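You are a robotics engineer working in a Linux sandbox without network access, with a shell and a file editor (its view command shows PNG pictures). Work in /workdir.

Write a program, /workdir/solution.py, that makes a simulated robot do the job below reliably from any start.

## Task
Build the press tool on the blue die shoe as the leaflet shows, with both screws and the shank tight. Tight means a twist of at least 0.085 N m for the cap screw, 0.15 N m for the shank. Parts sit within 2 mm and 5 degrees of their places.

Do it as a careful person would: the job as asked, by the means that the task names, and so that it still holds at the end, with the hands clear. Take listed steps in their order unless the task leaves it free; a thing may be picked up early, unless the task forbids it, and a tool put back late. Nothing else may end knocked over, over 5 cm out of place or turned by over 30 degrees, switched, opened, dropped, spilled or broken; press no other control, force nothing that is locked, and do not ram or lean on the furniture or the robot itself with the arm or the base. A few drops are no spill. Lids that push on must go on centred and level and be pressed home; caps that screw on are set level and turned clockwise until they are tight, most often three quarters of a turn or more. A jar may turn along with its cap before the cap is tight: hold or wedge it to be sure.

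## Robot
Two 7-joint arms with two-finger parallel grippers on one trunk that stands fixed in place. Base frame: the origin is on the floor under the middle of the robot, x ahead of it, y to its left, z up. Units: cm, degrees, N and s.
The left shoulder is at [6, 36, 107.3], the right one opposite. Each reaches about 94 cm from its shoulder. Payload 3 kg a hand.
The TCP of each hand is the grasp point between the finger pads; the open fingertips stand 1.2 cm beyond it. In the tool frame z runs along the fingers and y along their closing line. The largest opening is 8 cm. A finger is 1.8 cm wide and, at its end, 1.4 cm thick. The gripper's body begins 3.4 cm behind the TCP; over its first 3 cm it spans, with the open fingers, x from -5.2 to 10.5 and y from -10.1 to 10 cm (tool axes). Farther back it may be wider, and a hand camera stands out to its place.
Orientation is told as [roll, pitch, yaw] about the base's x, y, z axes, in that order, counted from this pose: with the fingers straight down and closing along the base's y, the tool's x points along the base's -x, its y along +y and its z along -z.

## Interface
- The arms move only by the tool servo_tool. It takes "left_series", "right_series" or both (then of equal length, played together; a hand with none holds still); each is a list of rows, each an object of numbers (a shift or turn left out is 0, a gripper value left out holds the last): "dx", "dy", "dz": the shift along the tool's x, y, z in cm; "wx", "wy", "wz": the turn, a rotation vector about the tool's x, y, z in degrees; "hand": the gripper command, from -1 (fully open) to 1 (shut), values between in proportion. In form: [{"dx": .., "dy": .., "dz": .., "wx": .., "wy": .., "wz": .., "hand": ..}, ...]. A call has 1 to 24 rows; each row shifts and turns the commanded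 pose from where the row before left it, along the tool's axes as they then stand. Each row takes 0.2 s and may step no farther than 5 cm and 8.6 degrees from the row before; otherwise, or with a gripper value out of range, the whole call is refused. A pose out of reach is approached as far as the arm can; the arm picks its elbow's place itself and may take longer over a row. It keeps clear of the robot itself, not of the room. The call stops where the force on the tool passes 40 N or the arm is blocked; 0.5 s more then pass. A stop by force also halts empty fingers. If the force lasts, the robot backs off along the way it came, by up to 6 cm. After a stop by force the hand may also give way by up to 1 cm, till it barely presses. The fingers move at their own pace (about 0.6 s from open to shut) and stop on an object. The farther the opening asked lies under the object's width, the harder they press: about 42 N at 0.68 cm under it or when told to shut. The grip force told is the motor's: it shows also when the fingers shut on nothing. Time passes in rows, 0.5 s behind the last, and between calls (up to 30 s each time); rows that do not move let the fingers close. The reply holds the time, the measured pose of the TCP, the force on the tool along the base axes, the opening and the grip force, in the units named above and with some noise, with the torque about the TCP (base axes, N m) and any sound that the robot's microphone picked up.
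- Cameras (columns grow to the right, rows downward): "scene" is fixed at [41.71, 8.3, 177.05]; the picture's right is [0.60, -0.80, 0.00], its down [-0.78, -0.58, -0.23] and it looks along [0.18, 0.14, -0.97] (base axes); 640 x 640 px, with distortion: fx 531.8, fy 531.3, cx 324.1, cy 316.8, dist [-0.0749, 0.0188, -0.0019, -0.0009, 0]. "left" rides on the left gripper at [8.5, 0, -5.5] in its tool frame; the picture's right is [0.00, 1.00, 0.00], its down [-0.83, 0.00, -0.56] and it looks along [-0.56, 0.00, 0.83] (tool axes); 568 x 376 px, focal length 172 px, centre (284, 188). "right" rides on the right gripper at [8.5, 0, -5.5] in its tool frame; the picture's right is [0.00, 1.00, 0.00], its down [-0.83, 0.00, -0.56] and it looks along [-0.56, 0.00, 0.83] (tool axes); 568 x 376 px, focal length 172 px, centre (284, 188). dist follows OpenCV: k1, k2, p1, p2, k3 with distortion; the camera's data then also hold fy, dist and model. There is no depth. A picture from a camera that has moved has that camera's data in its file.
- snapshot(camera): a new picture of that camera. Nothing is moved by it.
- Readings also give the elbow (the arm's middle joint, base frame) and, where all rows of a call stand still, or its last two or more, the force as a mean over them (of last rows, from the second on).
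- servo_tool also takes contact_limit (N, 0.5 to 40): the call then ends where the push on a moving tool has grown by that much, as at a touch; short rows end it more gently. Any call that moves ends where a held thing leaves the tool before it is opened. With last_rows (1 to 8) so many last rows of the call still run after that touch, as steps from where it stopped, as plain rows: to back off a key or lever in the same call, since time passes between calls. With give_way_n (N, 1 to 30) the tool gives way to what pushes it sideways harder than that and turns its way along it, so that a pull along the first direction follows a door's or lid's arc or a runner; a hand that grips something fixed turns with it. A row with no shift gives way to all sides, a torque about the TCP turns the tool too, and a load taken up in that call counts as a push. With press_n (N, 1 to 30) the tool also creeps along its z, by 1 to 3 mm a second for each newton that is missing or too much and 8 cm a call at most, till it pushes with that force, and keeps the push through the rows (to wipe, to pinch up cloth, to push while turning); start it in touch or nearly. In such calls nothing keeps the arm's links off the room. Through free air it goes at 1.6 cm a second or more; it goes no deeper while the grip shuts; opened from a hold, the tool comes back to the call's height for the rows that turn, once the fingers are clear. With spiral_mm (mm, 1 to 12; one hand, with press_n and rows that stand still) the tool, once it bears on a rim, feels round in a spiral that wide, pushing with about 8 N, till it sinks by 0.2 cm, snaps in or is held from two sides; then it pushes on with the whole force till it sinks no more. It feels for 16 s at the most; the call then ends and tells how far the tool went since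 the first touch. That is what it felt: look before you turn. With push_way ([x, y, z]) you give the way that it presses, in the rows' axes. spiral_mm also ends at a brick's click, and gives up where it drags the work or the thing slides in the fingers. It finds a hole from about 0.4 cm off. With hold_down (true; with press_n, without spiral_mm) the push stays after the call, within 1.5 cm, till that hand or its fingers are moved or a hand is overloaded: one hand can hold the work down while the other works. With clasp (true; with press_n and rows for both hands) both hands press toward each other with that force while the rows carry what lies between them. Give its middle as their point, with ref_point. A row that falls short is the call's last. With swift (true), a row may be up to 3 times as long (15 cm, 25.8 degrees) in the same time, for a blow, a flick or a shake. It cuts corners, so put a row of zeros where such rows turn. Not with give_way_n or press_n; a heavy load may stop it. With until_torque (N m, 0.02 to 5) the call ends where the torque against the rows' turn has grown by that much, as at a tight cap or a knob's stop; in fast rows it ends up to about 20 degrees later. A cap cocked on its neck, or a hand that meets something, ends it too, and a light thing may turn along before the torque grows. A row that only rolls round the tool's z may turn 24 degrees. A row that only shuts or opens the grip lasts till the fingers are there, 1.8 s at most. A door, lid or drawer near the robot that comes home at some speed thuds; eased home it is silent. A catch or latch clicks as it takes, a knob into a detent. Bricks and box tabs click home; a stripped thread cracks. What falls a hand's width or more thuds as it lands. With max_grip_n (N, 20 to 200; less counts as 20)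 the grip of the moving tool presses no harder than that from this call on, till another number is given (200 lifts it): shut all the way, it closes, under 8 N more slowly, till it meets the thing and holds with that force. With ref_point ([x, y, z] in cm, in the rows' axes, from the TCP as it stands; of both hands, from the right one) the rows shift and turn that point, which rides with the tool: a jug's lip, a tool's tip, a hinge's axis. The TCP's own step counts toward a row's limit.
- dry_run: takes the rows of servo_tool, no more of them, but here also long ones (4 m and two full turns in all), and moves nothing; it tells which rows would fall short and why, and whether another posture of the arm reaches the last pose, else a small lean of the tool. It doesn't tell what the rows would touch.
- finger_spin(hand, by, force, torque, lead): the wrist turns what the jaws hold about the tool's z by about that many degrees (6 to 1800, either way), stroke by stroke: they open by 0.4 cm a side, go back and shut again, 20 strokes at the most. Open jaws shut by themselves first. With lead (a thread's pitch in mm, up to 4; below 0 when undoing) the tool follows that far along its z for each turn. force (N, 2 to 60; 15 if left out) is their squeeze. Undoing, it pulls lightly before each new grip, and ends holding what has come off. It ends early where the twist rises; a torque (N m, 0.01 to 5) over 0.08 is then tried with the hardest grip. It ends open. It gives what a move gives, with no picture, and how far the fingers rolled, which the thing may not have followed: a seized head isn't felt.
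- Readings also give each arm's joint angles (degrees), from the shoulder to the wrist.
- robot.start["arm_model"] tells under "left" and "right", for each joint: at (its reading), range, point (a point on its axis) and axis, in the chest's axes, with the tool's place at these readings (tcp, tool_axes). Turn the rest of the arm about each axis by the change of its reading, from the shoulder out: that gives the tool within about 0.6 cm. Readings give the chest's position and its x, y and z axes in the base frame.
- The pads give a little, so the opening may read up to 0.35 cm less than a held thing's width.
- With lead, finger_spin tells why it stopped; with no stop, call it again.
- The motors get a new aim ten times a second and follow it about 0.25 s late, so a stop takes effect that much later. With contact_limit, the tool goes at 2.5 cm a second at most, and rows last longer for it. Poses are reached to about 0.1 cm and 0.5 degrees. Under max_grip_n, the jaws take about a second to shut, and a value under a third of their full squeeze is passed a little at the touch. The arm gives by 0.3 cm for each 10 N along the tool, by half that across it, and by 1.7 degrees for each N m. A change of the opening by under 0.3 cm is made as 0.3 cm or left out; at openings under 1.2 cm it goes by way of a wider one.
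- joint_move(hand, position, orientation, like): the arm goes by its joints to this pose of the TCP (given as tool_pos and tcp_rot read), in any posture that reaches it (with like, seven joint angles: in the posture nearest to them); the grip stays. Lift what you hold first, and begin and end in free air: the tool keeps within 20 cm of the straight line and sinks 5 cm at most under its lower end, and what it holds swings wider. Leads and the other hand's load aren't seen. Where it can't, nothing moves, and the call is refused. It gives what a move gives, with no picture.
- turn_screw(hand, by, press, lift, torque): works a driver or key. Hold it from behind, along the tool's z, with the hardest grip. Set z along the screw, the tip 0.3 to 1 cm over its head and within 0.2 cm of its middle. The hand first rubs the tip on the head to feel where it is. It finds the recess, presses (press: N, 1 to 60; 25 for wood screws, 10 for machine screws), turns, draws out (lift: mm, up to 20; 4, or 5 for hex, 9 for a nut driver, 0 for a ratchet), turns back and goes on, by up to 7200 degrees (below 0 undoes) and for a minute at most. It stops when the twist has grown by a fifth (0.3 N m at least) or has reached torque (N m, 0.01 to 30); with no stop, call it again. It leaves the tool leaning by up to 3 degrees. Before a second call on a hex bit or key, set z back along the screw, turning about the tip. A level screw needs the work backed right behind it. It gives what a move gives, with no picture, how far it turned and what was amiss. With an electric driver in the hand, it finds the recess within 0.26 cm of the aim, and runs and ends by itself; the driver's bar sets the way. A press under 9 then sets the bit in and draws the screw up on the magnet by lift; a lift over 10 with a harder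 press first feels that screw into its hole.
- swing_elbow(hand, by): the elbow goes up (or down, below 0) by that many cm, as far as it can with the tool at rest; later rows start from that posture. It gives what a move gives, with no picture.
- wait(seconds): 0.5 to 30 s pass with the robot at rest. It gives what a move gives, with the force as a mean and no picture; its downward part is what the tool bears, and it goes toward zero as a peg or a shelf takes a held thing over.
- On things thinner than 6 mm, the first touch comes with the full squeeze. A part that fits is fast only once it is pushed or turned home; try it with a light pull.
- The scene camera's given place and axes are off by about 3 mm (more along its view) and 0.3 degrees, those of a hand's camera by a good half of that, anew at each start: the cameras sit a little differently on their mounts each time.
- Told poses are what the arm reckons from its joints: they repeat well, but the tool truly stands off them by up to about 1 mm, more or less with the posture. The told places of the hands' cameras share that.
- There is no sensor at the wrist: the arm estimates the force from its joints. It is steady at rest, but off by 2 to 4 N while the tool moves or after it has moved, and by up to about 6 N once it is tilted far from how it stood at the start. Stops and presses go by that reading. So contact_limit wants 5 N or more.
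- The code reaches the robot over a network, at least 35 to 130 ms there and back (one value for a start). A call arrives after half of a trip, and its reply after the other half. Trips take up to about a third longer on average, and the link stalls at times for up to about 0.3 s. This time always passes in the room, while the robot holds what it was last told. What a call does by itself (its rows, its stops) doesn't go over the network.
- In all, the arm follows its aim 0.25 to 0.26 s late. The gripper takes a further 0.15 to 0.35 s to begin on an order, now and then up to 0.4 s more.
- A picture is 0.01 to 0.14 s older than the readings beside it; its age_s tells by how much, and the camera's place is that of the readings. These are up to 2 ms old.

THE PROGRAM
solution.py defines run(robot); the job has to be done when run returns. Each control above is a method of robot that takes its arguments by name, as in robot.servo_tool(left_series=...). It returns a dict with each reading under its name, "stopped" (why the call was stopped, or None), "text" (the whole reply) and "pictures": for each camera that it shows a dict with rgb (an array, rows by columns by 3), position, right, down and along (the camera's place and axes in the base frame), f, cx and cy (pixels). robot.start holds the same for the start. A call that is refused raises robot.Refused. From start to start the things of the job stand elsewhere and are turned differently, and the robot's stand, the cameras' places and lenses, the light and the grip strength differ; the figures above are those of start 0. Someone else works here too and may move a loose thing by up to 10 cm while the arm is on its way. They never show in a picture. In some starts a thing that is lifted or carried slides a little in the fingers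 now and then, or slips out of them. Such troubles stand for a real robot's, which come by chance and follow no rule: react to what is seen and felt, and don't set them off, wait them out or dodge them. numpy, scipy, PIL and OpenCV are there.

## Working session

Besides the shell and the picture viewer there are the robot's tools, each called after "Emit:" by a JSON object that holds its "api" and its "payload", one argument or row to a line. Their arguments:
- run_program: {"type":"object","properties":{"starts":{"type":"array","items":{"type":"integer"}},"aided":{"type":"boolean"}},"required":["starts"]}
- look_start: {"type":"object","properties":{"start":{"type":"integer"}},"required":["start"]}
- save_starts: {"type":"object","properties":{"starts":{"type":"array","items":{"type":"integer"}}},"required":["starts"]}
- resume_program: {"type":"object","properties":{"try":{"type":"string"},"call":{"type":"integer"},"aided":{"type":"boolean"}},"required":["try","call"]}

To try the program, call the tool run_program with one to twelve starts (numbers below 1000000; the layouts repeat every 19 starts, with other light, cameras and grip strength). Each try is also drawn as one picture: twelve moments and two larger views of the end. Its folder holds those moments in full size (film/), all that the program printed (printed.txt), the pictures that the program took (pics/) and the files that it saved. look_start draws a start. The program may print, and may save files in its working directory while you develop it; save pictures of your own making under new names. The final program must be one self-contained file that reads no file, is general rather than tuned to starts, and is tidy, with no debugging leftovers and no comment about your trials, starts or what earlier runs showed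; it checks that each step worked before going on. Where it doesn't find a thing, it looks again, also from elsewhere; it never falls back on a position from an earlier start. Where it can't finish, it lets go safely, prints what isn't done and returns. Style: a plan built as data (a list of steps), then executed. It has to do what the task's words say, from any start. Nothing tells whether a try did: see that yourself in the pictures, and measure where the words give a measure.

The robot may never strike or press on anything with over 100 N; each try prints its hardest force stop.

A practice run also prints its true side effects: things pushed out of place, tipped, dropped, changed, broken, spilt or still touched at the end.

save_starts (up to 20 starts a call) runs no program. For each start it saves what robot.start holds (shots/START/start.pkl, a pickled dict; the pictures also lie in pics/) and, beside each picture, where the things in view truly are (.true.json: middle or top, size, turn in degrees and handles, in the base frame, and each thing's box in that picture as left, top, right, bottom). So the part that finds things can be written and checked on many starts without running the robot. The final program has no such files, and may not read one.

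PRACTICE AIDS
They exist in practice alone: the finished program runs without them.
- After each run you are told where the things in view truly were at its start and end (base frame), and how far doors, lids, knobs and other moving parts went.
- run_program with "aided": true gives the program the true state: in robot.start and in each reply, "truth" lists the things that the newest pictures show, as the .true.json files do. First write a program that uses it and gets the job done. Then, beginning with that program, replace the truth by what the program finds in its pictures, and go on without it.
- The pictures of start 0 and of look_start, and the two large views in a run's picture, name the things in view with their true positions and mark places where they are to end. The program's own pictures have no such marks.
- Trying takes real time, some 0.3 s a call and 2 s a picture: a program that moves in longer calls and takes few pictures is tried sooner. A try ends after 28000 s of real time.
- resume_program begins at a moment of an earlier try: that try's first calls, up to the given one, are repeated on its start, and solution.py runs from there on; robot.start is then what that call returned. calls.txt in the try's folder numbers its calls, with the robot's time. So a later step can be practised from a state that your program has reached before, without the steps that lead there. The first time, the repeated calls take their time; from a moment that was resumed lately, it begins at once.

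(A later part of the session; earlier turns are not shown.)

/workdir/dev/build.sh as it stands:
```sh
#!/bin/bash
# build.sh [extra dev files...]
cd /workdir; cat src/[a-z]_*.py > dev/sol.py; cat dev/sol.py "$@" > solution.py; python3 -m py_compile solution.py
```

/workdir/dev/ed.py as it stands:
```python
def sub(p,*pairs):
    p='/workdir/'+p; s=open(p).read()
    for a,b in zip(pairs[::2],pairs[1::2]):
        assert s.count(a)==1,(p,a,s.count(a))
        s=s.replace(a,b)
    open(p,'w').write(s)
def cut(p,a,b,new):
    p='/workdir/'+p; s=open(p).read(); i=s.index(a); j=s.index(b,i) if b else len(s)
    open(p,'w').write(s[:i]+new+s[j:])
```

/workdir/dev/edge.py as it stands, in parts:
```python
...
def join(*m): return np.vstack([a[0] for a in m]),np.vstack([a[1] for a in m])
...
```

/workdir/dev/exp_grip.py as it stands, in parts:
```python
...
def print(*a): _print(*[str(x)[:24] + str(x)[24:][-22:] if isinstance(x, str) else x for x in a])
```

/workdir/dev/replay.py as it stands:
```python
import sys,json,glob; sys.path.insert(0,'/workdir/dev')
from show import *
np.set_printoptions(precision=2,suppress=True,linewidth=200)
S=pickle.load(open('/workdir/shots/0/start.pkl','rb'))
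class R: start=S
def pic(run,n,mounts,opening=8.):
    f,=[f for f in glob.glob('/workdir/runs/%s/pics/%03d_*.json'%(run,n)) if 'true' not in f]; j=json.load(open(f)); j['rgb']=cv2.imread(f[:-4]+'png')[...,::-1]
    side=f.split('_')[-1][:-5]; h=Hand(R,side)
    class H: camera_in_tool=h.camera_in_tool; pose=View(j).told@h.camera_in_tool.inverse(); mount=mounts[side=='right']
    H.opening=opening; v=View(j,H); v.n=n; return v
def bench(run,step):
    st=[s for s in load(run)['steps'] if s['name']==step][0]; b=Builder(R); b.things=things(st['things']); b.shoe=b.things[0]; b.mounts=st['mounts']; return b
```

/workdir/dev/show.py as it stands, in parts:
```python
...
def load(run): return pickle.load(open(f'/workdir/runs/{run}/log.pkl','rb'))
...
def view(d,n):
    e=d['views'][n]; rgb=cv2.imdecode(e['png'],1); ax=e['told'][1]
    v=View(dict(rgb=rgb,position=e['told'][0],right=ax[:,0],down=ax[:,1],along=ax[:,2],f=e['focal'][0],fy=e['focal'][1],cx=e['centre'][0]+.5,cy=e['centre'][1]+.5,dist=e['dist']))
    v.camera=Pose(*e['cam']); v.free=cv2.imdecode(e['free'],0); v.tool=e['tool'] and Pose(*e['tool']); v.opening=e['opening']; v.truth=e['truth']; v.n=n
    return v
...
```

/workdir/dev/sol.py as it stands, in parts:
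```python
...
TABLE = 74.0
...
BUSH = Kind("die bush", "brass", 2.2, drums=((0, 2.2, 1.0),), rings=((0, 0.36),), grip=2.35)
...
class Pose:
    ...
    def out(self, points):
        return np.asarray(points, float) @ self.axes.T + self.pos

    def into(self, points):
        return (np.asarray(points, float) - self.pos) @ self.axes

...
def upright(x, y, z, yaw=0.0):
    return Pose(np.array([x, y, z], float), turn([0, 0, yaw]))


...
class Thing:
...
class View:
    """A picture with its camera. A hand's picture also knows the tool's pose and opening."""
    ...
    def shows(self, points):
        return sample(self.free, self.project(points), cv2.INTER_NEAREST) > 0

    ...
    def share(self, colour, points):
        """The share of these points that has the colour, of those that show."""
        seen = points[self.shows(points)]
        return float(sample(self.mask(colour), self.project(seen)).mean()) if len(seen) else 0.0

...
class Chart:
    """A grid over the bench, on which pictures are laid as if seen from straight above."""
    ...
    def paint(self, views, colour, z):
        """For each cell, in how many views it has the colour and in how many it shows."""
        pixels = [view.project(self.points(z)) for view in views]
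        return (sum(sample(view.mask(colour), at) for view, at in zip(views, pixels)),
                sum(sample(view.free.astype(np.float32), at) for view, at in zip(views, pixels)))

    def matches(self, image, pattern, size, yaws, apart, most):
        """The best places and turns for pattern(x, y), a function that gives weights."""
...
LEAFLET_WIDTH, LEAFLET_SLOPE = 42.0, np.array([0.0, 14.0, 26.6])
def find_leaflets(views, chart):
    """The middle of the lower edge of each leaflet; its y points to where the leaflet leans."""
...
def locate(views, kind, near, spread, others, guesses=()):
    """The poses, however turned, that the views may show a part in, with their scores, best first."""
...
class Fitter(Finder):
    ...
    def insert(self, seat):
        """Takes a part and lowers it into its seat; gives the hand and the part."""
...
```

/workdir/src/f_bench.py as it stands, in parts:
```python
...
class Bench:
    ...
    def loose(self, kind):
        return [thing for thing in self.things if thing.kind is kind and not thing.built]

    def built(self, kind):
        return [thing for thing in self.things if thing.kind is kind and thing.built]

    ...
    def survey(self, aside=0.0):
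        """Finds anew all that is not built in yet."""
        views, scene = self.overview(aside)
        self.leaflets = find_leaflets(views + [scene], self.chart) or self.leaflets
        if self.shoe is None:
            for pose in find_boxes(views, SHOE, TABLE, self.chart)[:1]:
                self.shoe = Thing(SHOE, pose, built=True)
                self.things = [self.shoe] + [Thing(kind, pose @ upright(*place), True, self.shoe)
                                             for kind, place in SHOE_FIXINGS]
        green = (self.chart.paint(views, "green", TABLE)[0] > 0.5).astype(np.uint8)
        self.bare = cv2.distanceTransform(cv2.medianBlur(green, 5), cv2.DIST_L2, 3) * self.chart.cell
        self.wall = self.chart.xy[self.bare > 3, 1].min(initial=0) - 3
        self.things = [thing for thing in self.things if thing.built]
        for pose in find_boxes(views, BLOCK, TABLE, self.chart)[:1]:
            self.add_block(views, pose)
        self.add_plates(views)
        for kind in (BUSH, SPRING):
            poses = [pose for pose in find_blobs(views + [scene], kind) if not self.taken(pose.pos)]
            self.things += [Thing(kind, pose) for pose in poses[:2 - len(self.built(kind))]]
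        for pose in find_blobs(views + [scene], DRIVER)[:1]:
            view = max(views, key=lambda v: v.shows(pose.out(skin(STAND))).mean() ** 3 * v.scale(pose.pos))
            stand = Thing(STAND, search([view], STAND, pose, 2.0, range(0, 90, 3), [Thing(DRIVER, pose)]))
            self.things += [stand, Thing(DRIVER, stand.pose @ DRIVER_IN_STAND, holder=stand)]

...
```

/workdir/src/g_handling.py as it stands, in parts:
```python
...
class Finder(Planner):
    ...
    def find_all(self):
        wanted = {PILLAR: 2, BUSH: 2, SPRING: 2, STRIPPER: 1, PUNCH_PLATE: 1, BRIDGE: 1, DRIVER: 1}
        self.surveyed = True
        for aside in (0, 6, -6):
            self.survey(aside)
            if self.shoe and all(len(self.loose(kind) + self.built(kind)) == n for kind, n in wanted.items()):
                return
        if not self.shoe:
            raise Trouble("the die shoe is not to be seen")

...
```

View /tmp/a.png

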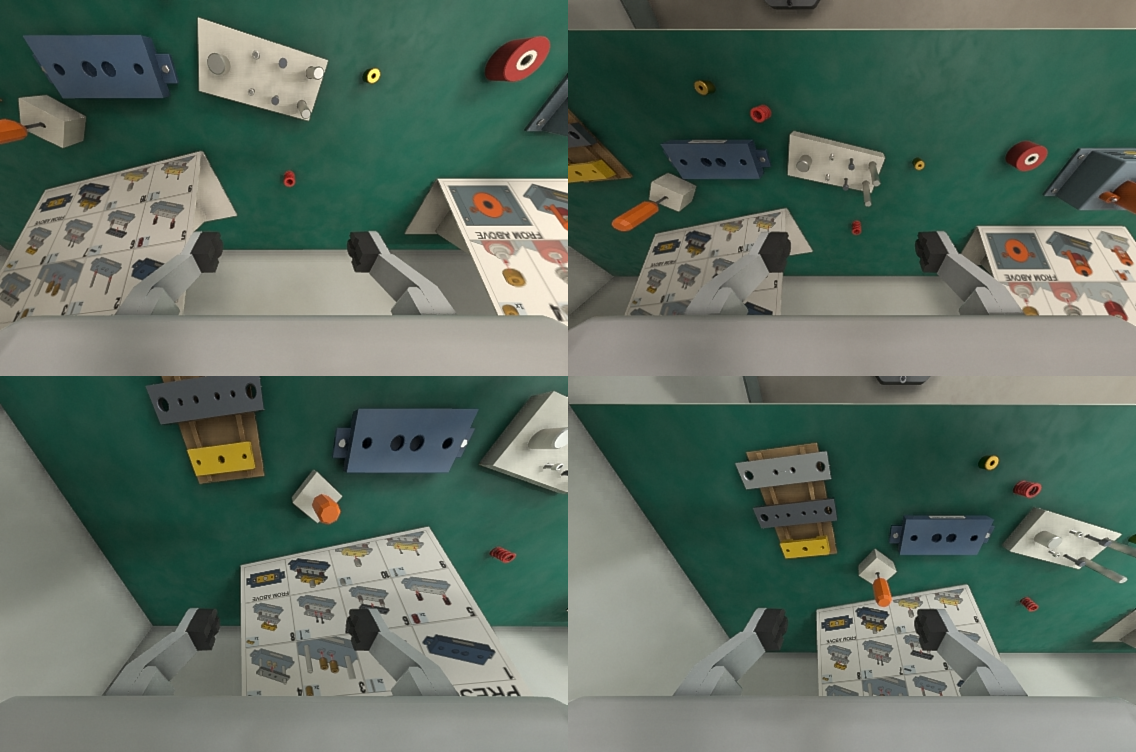

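```bash
cd /workdir && cat > /tmp/t2.py <<'E'
import sys,os; sys.path.insert(0,'/workdir/dev')
from replay import *
m=[np.zeros(6)]*2
chart=Chart()
def pattern(x, y):
    sheet = (np.abs(x) < LEAFLET_WIDTH / 2) & (y > 0) & (y < 2)
    rim = (np.abs(x) < LEAFLET_WIDTH / 2 + 4) & (y > -2) & (y < 2) & ~sheet
    return rim / rim.sum() - sheet / sheet.sum()
def getviews(run):
    fs=sorted(f for f in glob.glob('runs/%s/pics/*.json'%run) if 'true' not in f and '/000_' not in f)[:5]
    if len(fs)<5 or 'scene' not in fs[4]: return None
    vs=[pic(run,int(f.split('/')[-1][:3]),m) for f in fs[:4]]
    j=json.load(open(fs[4])); j['rgb']=cv2.imread(fs[4][:-4]+'png')[...,::-1]
    return vs+[View(j)]
if __name__=='__main__':
  for run in sys.argv[1:]:
    run=run.split('/')[-1]
    views=getviews(run)
    if not views: continue
    green = chart.paint(views, "green", TABLE)[0]
    o=[]
    for match, pose in chart.matches(np.minimum(green, 1), pattern, 26, np.arange(-135, -44, 2), 25, 4):
        beside = pose.out([(side * (LEAFLET_WIDTH / 2 + 3), y, 0) for side in (-1, 1) for y in (1, 2, 3)])
        sheet = pose.out([(x, 2, 0) for x in range(-18, 19, 3)])
        o.append('%.2f/%.2f (%d,%d,%d)'%(match,max(view.share("green", beside) - view.share("green", sheet) for view in views),*pose.pos[:2],pose.yaw))
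    print(run,int(run.split('start')[1])%19,' | '.join(o))
    cv2.imwrite('/tmp/a.png',cv2.resize((np.minimum(green,1)*255).astype(np.uint8),None,fx=2,fy=2))
E
python3 /tmp/t2.py runs/028_* runs/033_* runs/032_* runs/032_start115
```

```text
028_start100 5 0.90/1.00 (94,8,-97) | 0.66/0.11 (111,47,-89) | 0.63/0.20 (111,-29,-91) | 0.48/0.89 (67,-3,-91)
028_start101 6 0.91/1.00 (85,-18,-83) | 0.77/0.00 (110,25,-93) | 0.69/0.00 (111,50,-91) | 0.47/1.00 (57,-22,-89)
028_start102 7 0.90/1.00 (80,4,-81) | 0.78/0.00 (109,-35,-91) | 0.69/0.00 (109,49,-91) | 0.47/0.92 (57,-7,-89)
028_start103 8 0.86/0.68 (85,-6,-97) | 0.82/0.33 (109,38,-91) | 0.60/0.06 (110,13,-87) | 0.53/0.00 (110,63,-91)
028_start104 9 0.93/1.00 (87,-2,-91) | 0.78/0.33 (111,-49,-91) | 0.78/0.26 (111,40,-89) | 0.47/0.33 (111,65,-89)
028_start105 10 0.93/1.00 (96,-4,-95) | 0.66/0.00 (111,40,-91) | 0.66/0.08 (111,-52,-89) | 0.50/0.94 (67,-16,-89)
028_start106 11 0.95/1.00 (84,10,-75) | 0.78/0.26 (111,-34,-91) | 0.56/0.51 (111,61,-89) | 0.51/0.30 (111,-9,-89)
028_start107 12 0.93/1.00 (94,-6,-89) | 0.78/0.04 (111,40,-91) | 0.52/0.80 (66,17,-83) | 0.51/0.14 (111,65,-89)
028_start108 13 0.88/1.00 (99,-14,-87) | 0.78/0.00 (111,32,-91) | 0.59/0.42 (74,12,-97) | 0.47/0.27 (111,57,-89)
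028_start109 14 0.87/1.00 (100,8,-81) | 0.68/0.34 (111,-29,-91) | 0.63/0.11 (111,47,-89) | 0.56/0.83 (71,20,-87)
033_start110 15 0.94/1.00 (82,-8,-85) | 0.81/0.00 (104,36,-91) | 0.57/0.00 (104,61,-91) | 0.56/0.00 (104,-44,-91)
033_start113 18 0.94/1.00 (92,-9,-87) | 0.72/0.20 (111,32,-89) | 0.65/1.00 (111,-53,-89) | 0.46/0.78 (67,-19,-91)
033_start115 1 0.70/0.06 (111,20,-91) | 0.68/1.00 (81,-12,-75) | 0.63/0.00 (110,47,-85) | 0.46/0.92 (59,7,-89)
033_start116 2 0.90/1.00 (91,-11,-95) | 0.70/1.00 (111,33,-91) | 0.65/0.51 (67,1,-91) | 0.63/-0.20 (111,-60,-89)
033_start118 4 0.94/1.00 (89,-14,-101) | 0.78/0.07 (111,27,-91) | 0.67/0.00 (111,52,-91) | 0.52/1.00 (62,-20,-89)
033_start119 5 0.92/1.00 (94,7,-95) | 0.70/0.11 (111,47,-89) | 0.63/0.10 (111,-39,-89) | 0.47/0.69 (62,-1,-111)
032_start110 15 0.93/1.00 (82,-8,-85) | 0.81/0.00 (104,36,-91) | 0.58/0.00 (104,61,-91) | 0.57/0.00 (104,-44,-91)
032_start111 16 0.95/1.00 (91,4,-93) | 0.69/0.58 (111,-34,-91) | 0.69/0.01 (111,49,-91) | 0.50/0.92 (68,-9,-87)
032_start112 17 0.92/1.00 (81,6,-95) | 0.73/0.00 (104,48,-91) | 0.68/0.00 (104,-31,-91) | 0.62/1.00 (52,19,-89)
032_start113 18 0.95/1.00 (92,-8,-87) | 0.72/0.33 (111,32,-89) | 0.65/1.00 (111,-53,-89) | 0.46/0.81 (67,-19,-91)
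032_start114 0 0.90/1.00 (88,10,-87) | 0.77/0.21 (111,-29,-91) | 0.59/0.37 (111,47,-89) | 0.48/1.00 (50,40,-85)
032_start115 1 0.70/0.06 (111,20,-91) | 0.68/1.00 (81,-12,-75) | 0.62/0.00 (110,47,-85) | 0.46/0.92 (59,7,-89)
032_start116 2 0.90/1.00 (91,-11,-95) | 0.71/1.00 (111,33,-91) | 0.65/0.51 (67,1,-91) | 0.63/-0.20 (111,-60,-89)
032_start117 3 0.90/1.00 (86,3,-87) | 0.76/0.00 (109,47,-89) | 0.69/0.00 (109,-40,-89) | 0.51/0.85 (57,-9,-91)
032_start118 4 0.94/1.00 (89,-14,-101) | 0.78/0.03 (111,27,-91) | 0.67/0.00 (111,52,-91) | 0.52/1.00 (62,-20,-89)
032_start119 5 0.92/1.00 (94,7,-95) | 0.70/0.11 (111,47,-89) | 0.63/0.10 (111,-39,-89) | 0.47/0.85 (67,-3,-91)
032_start115 1 0.70/0.06 (111,20,-91) | 0.68/1.00 (81,-12,-75) | 0.62/0.00 (110,47,-85) | 0.46/0.92 (59,7,-89)
```

View /tmp/a.png

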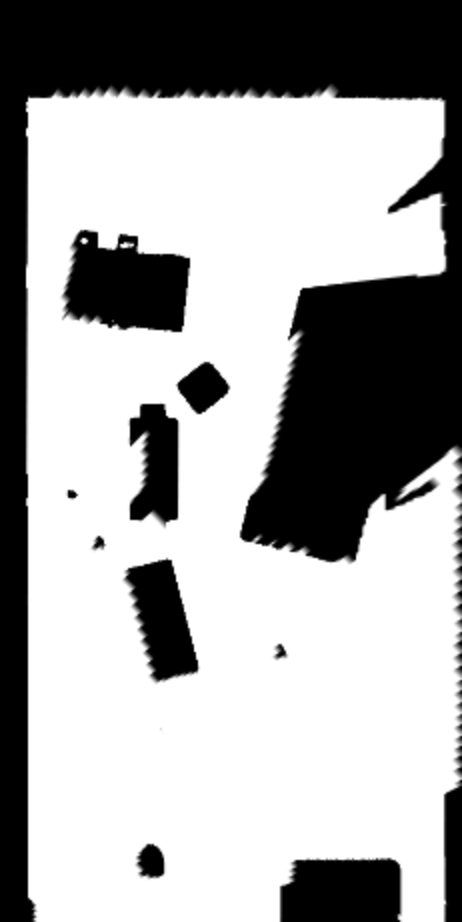

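```bash
cd /workdir && sed -i 's/    if not views: continue/    if not views: continue\n    sc=views.pop(); print(np.round(sc.camera.pos),end=" ")/' /tmp/t2.py && python3 /tmp/t2.py runs/028_* runs/032_* runs/032_start115 | cut -c1-160
```

```text
[ 38.  16. 208.] 028_start100 5 0.92/1.00 (94,8,-95) | 0.66/0.11 (111,47,-89) | 0.61/0.40 (111,-28,-91) | 0.49/0.84 (67,-3,-91)
[ 45. -60. 162.] 028_start101 6 0.91/0.83 (85,-19,-83) | 0.77/0.00 (110,25,-93) | 0.69/0.00 (111,50,-91) | 0.48/1.00 (58,-25,-85)
[  7.   7. 200.] 028_start102 7 0.91/1.00 (80,4,-81) | 0.70/0.00 (109,-36,-91) | 0.61/0.00 (109,47,-91) | 0.47/0.92 (57,-7,-89)
[ 25.  86. 182.] 028_start103 8 0.95/0.83 (84,-6,-97) | 0.80/0.00 (109,33,-91) | 0.61/0.00 (110,58,-91) | 0.44/1.00 (48,26,-105)
[ 30. -20. 213.] 028_start104 9 0.93/0.83 (87,-2,-91) | 0.78/0.05 (111,-49,-91) | 0.78/0.25 (111,40,-89) | 0.47/0.17 (111,65,-89)
[ 57.  11. 174.] 028_start105 10 0.95/1.00 (96,-4,-95) | 0.66/0.00 (111,40,-91) | 0.66/0.08 (111,-52,-89) | 0.49/0.94 (67,-16,-89)
[ 41.  -2. 176.] 028_start106 11 0.93/0.87 (84,10,-75) | 0.78/0.26 (111,-34,-91) | 0.51/0.30 (111,-9,-89) | 0.48/0.92 (62,-6,-89)
[ 49.  41. 174.] 028_start107 12 0.90/1.00 (94,-6,-89) | 0.78/0.00 (111,40,-89) | 0.52/0.80 (66,17,-83) | 0.51/0.14 (111,65,-89)
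[ 46.  16. 176.] 028_start108 13 0.86/1.00 (99,-13,-87) | 0.78/0.00 (111,33,-91) | 0.59/0.35 (74,13,-97) | 0.47/0.27 (111,58,-89)
[ 59.   4. 178.] 028_start109 14 0.84/1.00 (100,8,-81) | 0.68/0.34 (111,-29,-91) | 0.63/0.11 (111,47,-89) | 0.56/0.83 (71,20,-87)
[ 24.  -1. 171.] 032_start110 15 0.93/1.00 (82,-9,-85) | 0.81/0.00 (104,36,-91) | 0.58/0.00 (104,61,-91) | 0.54/0.00 (104,-44,-91)
[ 47. -19. 173.] 032_start111 16 0.92/1.00 (91,4,-93) | 0.69/0.58 (111,-34,-91) | 0.69/0.01 (111,49,-91) | 0.50/0.92 (68,-10,-85)
[ 32.  40. 173.] 032_start112 17 0.94/0.98 (81,6,-95) | 0.71/0.00 (104,52,-91) | 0.68/0.00 (104,-31,-91) | 0.62/1.00 (52,19,-89)
[ 35. -47. 204.] 032_start113 18 0.93/0.99 (92,-9,-87) | 0.72/0.33 (111,32,-89) | 0.58/0.00 (111,-57,-91) | 0.45/0.77 (67,-20,-91)
[ 29.  -1. 210.] 032_start114 0 0.90/1.00 (88,10,-87) | 0.77/0.21 (111,-29,-91) | 0.59/0.37 (111,47,-89) | 0.48/1.00 (50,40,-85)
[-97. 149. 127.] 032_start115 1 0.92/1.00 (80,-12,-77) | 0.78/0.00 (109,42,-91) | 0.63/0.00 (109,17,-89) | 0.62/0.92 (57,9,-91)
[ 55.  22. 170.] 032_start116 2 0.90/1.00 (91,-11,-95) | 0.71/0.17 (111,33,-91) | 0.65/0.42 (67,1,-91) | 0.57/-0.20 (111,-60,-89)
[ 29.  -5. 176.] 032_start117 3 0.90/0.88 (86,3,-85) | 0.76/0.00 (109,47,-89) | 0.69/0.00 (109,-40,-89) | 0.51/0.85 (57,-9,-91)
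[ 36.  12. 178.] 032_start118 4 0.94/1.00 (89,-14,-101) | 0.78/-0.11 (111,28,-89) | 0.66/0.00 (111,53,-91) | 0.53/1.00 (62,-20,-89)
[ 52.  32. 171.] 032_start119 5 0.92/1.00 (94,8,-95) | 0.67/0.11 (111,47,-89) | 0.63/0.10 (111,-39,-89) | 0.47/0.50 (62,-1,-111)
[-97. 149. 127.] 032_start115 1 0.92/1.00 (80,-12,-77) | 0.78/0.00 (109,42,-91) | 0.63/0.00 (109,17,-89) | 0.62/0.92 (57,9,-91)
```

```bash
cd /workdir && cat > /tmp/e.py <<'E'
import sys; sys.path.insert(0,'/workdir/dev')
from ed import sub
sub('src/f_bench.py','find_leaflets(views + [scene], self.chart)','find_leaflets(views, self.chart)')
sub('src/g_handling.py','''            if self.shoe and all(len(self.loose(kind) + self.built(kind)) == n for kind, n in wanted.items()):
                return
''','''            complete = all(len(self.loose(kind) + self.built(kind)) == count for kind, count in wanted.items())
            if self.shoe and self.leaflets and complete:
                return
''')
E
python3 /tmp/e.py; dev/build.sh; cat > /tmp/t3.py <<'E'
import sys; sys.path.insert(0,'/workdir/dev')
from replay import *
b=bench('033_start115','put in the left die bush')
b.leaflets=[upright(80,-12,74,-77)]
th=[t for t in b.things if t.kind is BUSH]
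print([(t.pose.pos,t.built) for t in th])
for cover in (0,1):
  vs=[pic('032_start115',n,b.mounts) for n in (228,231,234)]
  if cover:
    for view, sheet in product(vs, map(leaflet_skin, b.leaflets)):
        ahead = sheet[view.camera.into(sheet)[:, 2] > 0.3]
        if view.shows(ahead).any(): view.cover(ahead)
  t=max(th,key=lambda t:t.pose.pos[1])
  for s,p in locate(vs,BUSH,np.array([61,-1.5,75]),34,[o for o in b.things if o is not t]): print(cover,round(s,2),Thing(BUSH,p).middle,round(p.tilt))
E
python3 /tmp/t3.py; grep -h "locate" runs/03[01]_*/log.txt | head -60 | cut -c1-200
```

```text
[(array([62.1, 40.4, 74. ]), False), (array([47.7 ,  1.23, 74.  ]), False)]
0 0.55 [80.82 -8.27 75.39] 112
0 0.46 [80.98 -8.34 75.  ] 90
0 0.31 [78.68  3.04 76.68] 129
0 0.3 [78.48  3.78 77.16] 104
0 0.25 [79.32  3.13 75.8 ] 119
0 0.21 [79.25  3.37 75.93] 118
0 0.0 [79.39  3.47 75.  ] 90
0 -0.09 [78.65  3.78 75.  ] 90
0 -0.11 [79.23  3.16 75.  ] 90
0 -0.13 [78.69  3.06 75.  ] 90
1 0.69 [60.97 -1.71 77.4 ] 90
1 0.66 [60.95 -1.56 77.4 ] 90
1 0.58 [60.99 -1.58 77.38] 99
1 0.51 [60.83 -1.05 77.5 ] 161
1 0.51 [61.07 -1.37 77.5 ] 0
1 0.47 [60.9  -1.86 76.75] 96
1 0.23 [ 63.75 -28.01  74.21] 117
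1 0.21 [ 62.06 -28.35  74.13] 104
1 0.01 [ 63.61 -28.13  75.  ] 90
1 -0.29 [ 62.06 -28.35  75.  ] 90
152 t243 fit sight_seated<relocate die bush [149, 152] [ 61.01 -11.49  75.54] yaw -90.0 tilt [0. 0.] moved [-0.01  0.    0.04] sup 0.36 TRUE err [7.21 2.81 1.64] y143.0 t90
258 t407 fit sight_seated<relocate die bush [255, 258] [ 61.01 -11.52  75.57] yaw -90.0 tilt [0. 0.] moved [-0.   -0.01  0.07] sup 0.40 TRUE err [ 1.41  1.48 -0.73] y-35.0 t91
284 t445 fit sight_seated<relocate die bush [281, 284] [ 60.98 -11.52  75.33] yaw -90.0 tilt [0. 0.] moved [-0.   -0.01 -0.17] sup 0.39 TRUE err [ 1.38  1.48 -0.97] y-35.0 t91
452 t715 fit sight_seated<relocate die bush [449, 452] [ 60.99 -11.52  75.49] yaw -90.0 tilt [0. 0.] moved [-0.   -0.01 -0.01] sup 0.36 TRUE err [-11.31   3.58   1.49] y129.0 t0
608 t972 fit sight_seated<relocate die bush [605, 608] [ 61.01 -11.49  75.46] yaw -90.1 tilt [0. 0.] moved [-0.   -0.   -0.04] sup 0.35 TRUE err [8.31 4.11 1.56] y96.0 t90
785 t1255 fit sight_seated<relocate stripper plate [782, 785] [ 60.96 -12.89  78.56] yaw -89.4 tilt [0. 0.] moved [0.   0.09 0.86] sup 0.30 TRUE err [-0.14  0.01  0.86] y-133.0 t0
970 t1557 fit sight_seated<relocate punch plate [967, 970] [ 60.85 -12.91  81.46] yaw -89.6 tilt [0. 0.] moved [-0.13  0.08 -0.04] sup 0.21 TRUE err [-0.35  0.09  2.96] y-141.0 t0
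1461 t2412 fit sight_seated<relocate shank [1458, 1461] [ 60.96 -12.88  84.15] yaw -92.6 tilt [0. 0.] moved [ 0.  -0.   0.1] sup 0.85 TRUE err [-0.04  0.02  0.1 ] y-119.0 t0
444 t740 fit sight_seated<relocate punch [441, 444] [65.91  3.39 78.33] yaw -89.8 tilt [0. 0.] moved [-0.    0.    0.33] sup 0.14 TRUE err [ 5.31 -0.01  5.28] y-49.0 t55
479 t771 fit sight_seated<relocate punch [476, 479] [70.98 -6.56 78.03] yaw -89.9 tilt [0. 0.] moved [0.   0.   0.03] sup 0.73 TRUE err [-0.02  0.04  0.08] y-58.0 t0
520 t837 fit sight_seated<relocate punch [517, 520] [71.04 -9.53 77.97] yaw -89.8 tilt [0. 0.] moved [ 0.    0.02 -0.03] sup 0.84 TRUE err [ 0.04 -0.03  0.02] y-149.0 t0
1155 t1950 fit sight_seated<relocate shank [1152, 1155] [70.96 -8.11 84.14] yaw -92.6 tilt [0. 0.] moved [0.   0.   0.09] sup 0.85 TRUE err [-0.04 -0.01  0.09] y-91.0 t0
178 t275 fit sight_seated<relocate die bush [175, 178] [66.02  8.46 75.51] yaw -90.0 tilt [0. 0.] moved [-0.   -0.02  0.01] sup 0.51 TRUE err [ 0.12  0.06 -0.29] y-24.0 t10
508 t809 fit sight_seated<relocate punch [505, 508] [65.92  5.5  78.  ] yaw -90.1 tilt [0. 0.] moved [-0. -0. -0.] sup 0.64 TRUE err [0.02 0.   0.05] y-26.0 t0
544 t866 fit sight_seated<relocate clamp bridge [541, 544] [65.94  7.1  83.48] yaw -90.1 tilt [0. 0.] moved [0.02 0.08 0.78] sup 0.28 TRUE err [13.44 -1.5   9.48] y147.0 t180
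605 t957 fit sight_seated<relocate clamp bridge [602, 605] [65.99  7.03 83.3 ] yaw -90.6 tilt [0. 0.] moved [0.07 0.   0.6 ] sup 0.31 TRUE err [-4.71 -1.97  5.2 ] y-37.0 t116
707 t1124 fit sight_seated<relocate clamp bridge [704, 707] [65.91  6.97 83.58] yaw -89.2 tilt [0. 0.] moved [-0.01 -0.05  0.88] sup 0.25 TRUE err [-11.69  -3.43   9.58] y125.0 t180
187 t296 fit sight_seated<relocate die bush [184, 187] [60.91 -1.61 75.48] yaw -90.2 tilt [0. 0.] moved [-0.    0.   -0.02] sup 0.92 TRUE err [-0.09 -0.11 -0.02] y-128.0 t180
524 t855 fit sight_seated<relocate clamp bridge [521, 524] [60.95 -3.04 82.64] yaw -91.4 tilt [0. 0.] moved [-0.03 -0.   -0.06] sup 0.45 TRUE err [-0.05  0.06 -0.06] y-98.0 t0
559 t906 fit sight_seated<relocate cap screw [556, 559] [61.13  0.62 82.57] yaw -94.8 tilt [0. 0.] moved [ 0.    0.01 -0.08] sup 0.50 TRUE err [ 0.23  0.02 -1.98] y-32.0 t0
462 t764 fit sight_seated<relocate punch [459, 462] [ 70.91 -11.38  78.47] yaw -89.7 tilt [0. 0.] moved [ 0.   -0.    0.47] sup 0.25 TRUE err [-6.29 -0.28  5.52] y51.0 t57
550 t890 fit sight_seated<relocate punch [547, 550] [ 70.92 -11.37  78.42] yaw -89.7 tilt [0. 0.] moved [0.   0.   0.42] sup 0.12 TRUE err [-6.28 -0.27  5.47] y51.0 t57
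640 t1030 fit sight_seated<relocate punch [637, 640] [ 70.91 -11.39  78.58] yaw -89.6 tilt [0. 0.] moved [-0.    0.    0.58] sup 0.16 TRUE err [-6.29 -0.29  5.63] y51.0 t57
731 t1162 fit sight_seated<relocate punch [728, 731] [ 70.91 -11.38  78.52] yaw -89.6 tilt [0. 0.] moved [ 0.   -0.    0.52] sup 0.19 TRUE err [-6.29 -0.28  5.57] y51.0 t57
371 t592 fit sight_seated<relocate stripper plate [368, 371] [61.05  1.88 78.56] yaw -90.0 tilt [0. 0.] moved [-0.01 -0.08  0.86] sup 0.37 TRUE err [-0.15 -0.02  0.86] y-164.0 t0
516 t827 fit sight_seated<relocate die spring [513, 516] [60.96  8.19 78.5 ] yaw -90.1 tilt [0. 0.] moved [ 0.01 -0.03  0.  ] sup 1.00 TRUE err [-0.04 -0.01  0.  ] y86.0 t0
597 t963 fit sight_seated<relocate punch plate [594, 597] [61.09  2.02 81.45] yaw -89.6 tilt [0. 0.] moved [ 0.06  0.07 -0.05] sup 0.23 TRUE err [-0.21  0.42  2.95] y-130.0 t0
726 t1169 fit sight_seated<relocate punch [723, 726] [60.97  0.56 78.02] yaw -89.9 tilt [0. 0.] moved [ 0.   -0.    0.02] sup 0.64 TRUE err [-0.03  0.06  0.07] y96.0 t0
815 t1312 fit sight_seated<relocate cap screw [812, 815] [60.96  5.79 82.63] yaw -90.3 tilt [0. 0.] moved [ 0.01 -0.05 -0.02] sup 0.76 TRUE err [-0.04  0.09 -0.02] y-169.0 t0
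865 t1388 fit sight_seated<relocate cap screw [862, 865] [60.91 -1.63 83.1 ] yaw -90.4 tilt [0. 0.] moved [ 0.   -0.04  0.45] sup 0.74 TRUE err [-0.09  0.07  0.45] y-137.0 t0
979 t1547 fit sight_seated<relocate cap screw [976, 979] [60.92 -1.6  83.07] yaw -90.3 tilt [0. 0.] moved [ 0.   -0.03  0.42] sup 0.62 TRUE err [-0.08  0.1   0.42] y-137.0 t0
1278 t2068 fit sight_seated<relocate shank [1275, 1278] [60.9   2.01 84.1 ] yaw -92.5 tilt [0. 0.] moved [ 0.   -0.01  0.05] sup 0.84 TRUE err [-0.1   0.01  0.05] y144.0 t0
444 t733 fit sight_seated<relocate punch [441, 444] [ 66.   -14.62  77.99] yaw -89.8 tilt [0. 0.] moved [ 0.    0.   -0.01] sup 0.73 TRUE err [-0.   -0.02 -0.06] y-6.0 t0
780 t1310 fit sight_seated<relocate shank [777, 780] [ 65.92 -13.1   84.04] yaw -92.5 tilt [0. 0.] moved [ 0.   -0.01 -0.01] sup 0.85 TRUE err [-0.08 -0.   -0.01] y-7.0 t0
```

```bash
cd /workdir && dev/build.sh && timeout 560 python3 dev/fake.py 0,1,14 0.1 0 v q 2>&1 | tail -20; cmp dev/sol.py solution.py; awk 'length>120' solution.py | wc -l; cp solution.py bak/solution_034.py; rm -rf bak/src_034; cp -r src bak/src_034
```

```text
layout 0 ok drops 0 pushes 0 calls 497 22s
layout 1 FAIL drops 1 pushes 1 calls 112 140s
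  DROP guide pillar at [66.7 -8.2 74. ] tilt 90
  push guide pillar to [ 65.6 -11.   74.7] right lean 8
put in the right guide pillar: the guide pillar cannot be reached where it is
Not done: put in the right guide pillar; put in the left die bush; put in the right die bush; put in the strip
layout 14 ok drops 1 pushes 0 calls 589 43s
0
```

```bash
cd /workdir && timeout 560 python3 dev/fake.py 1 0 0 v q 2>&1 | tail; grep -n leaflet dev/fake.py
```

```text
layout 1 ok drops 0 pushes 0 calls 496 23s
```

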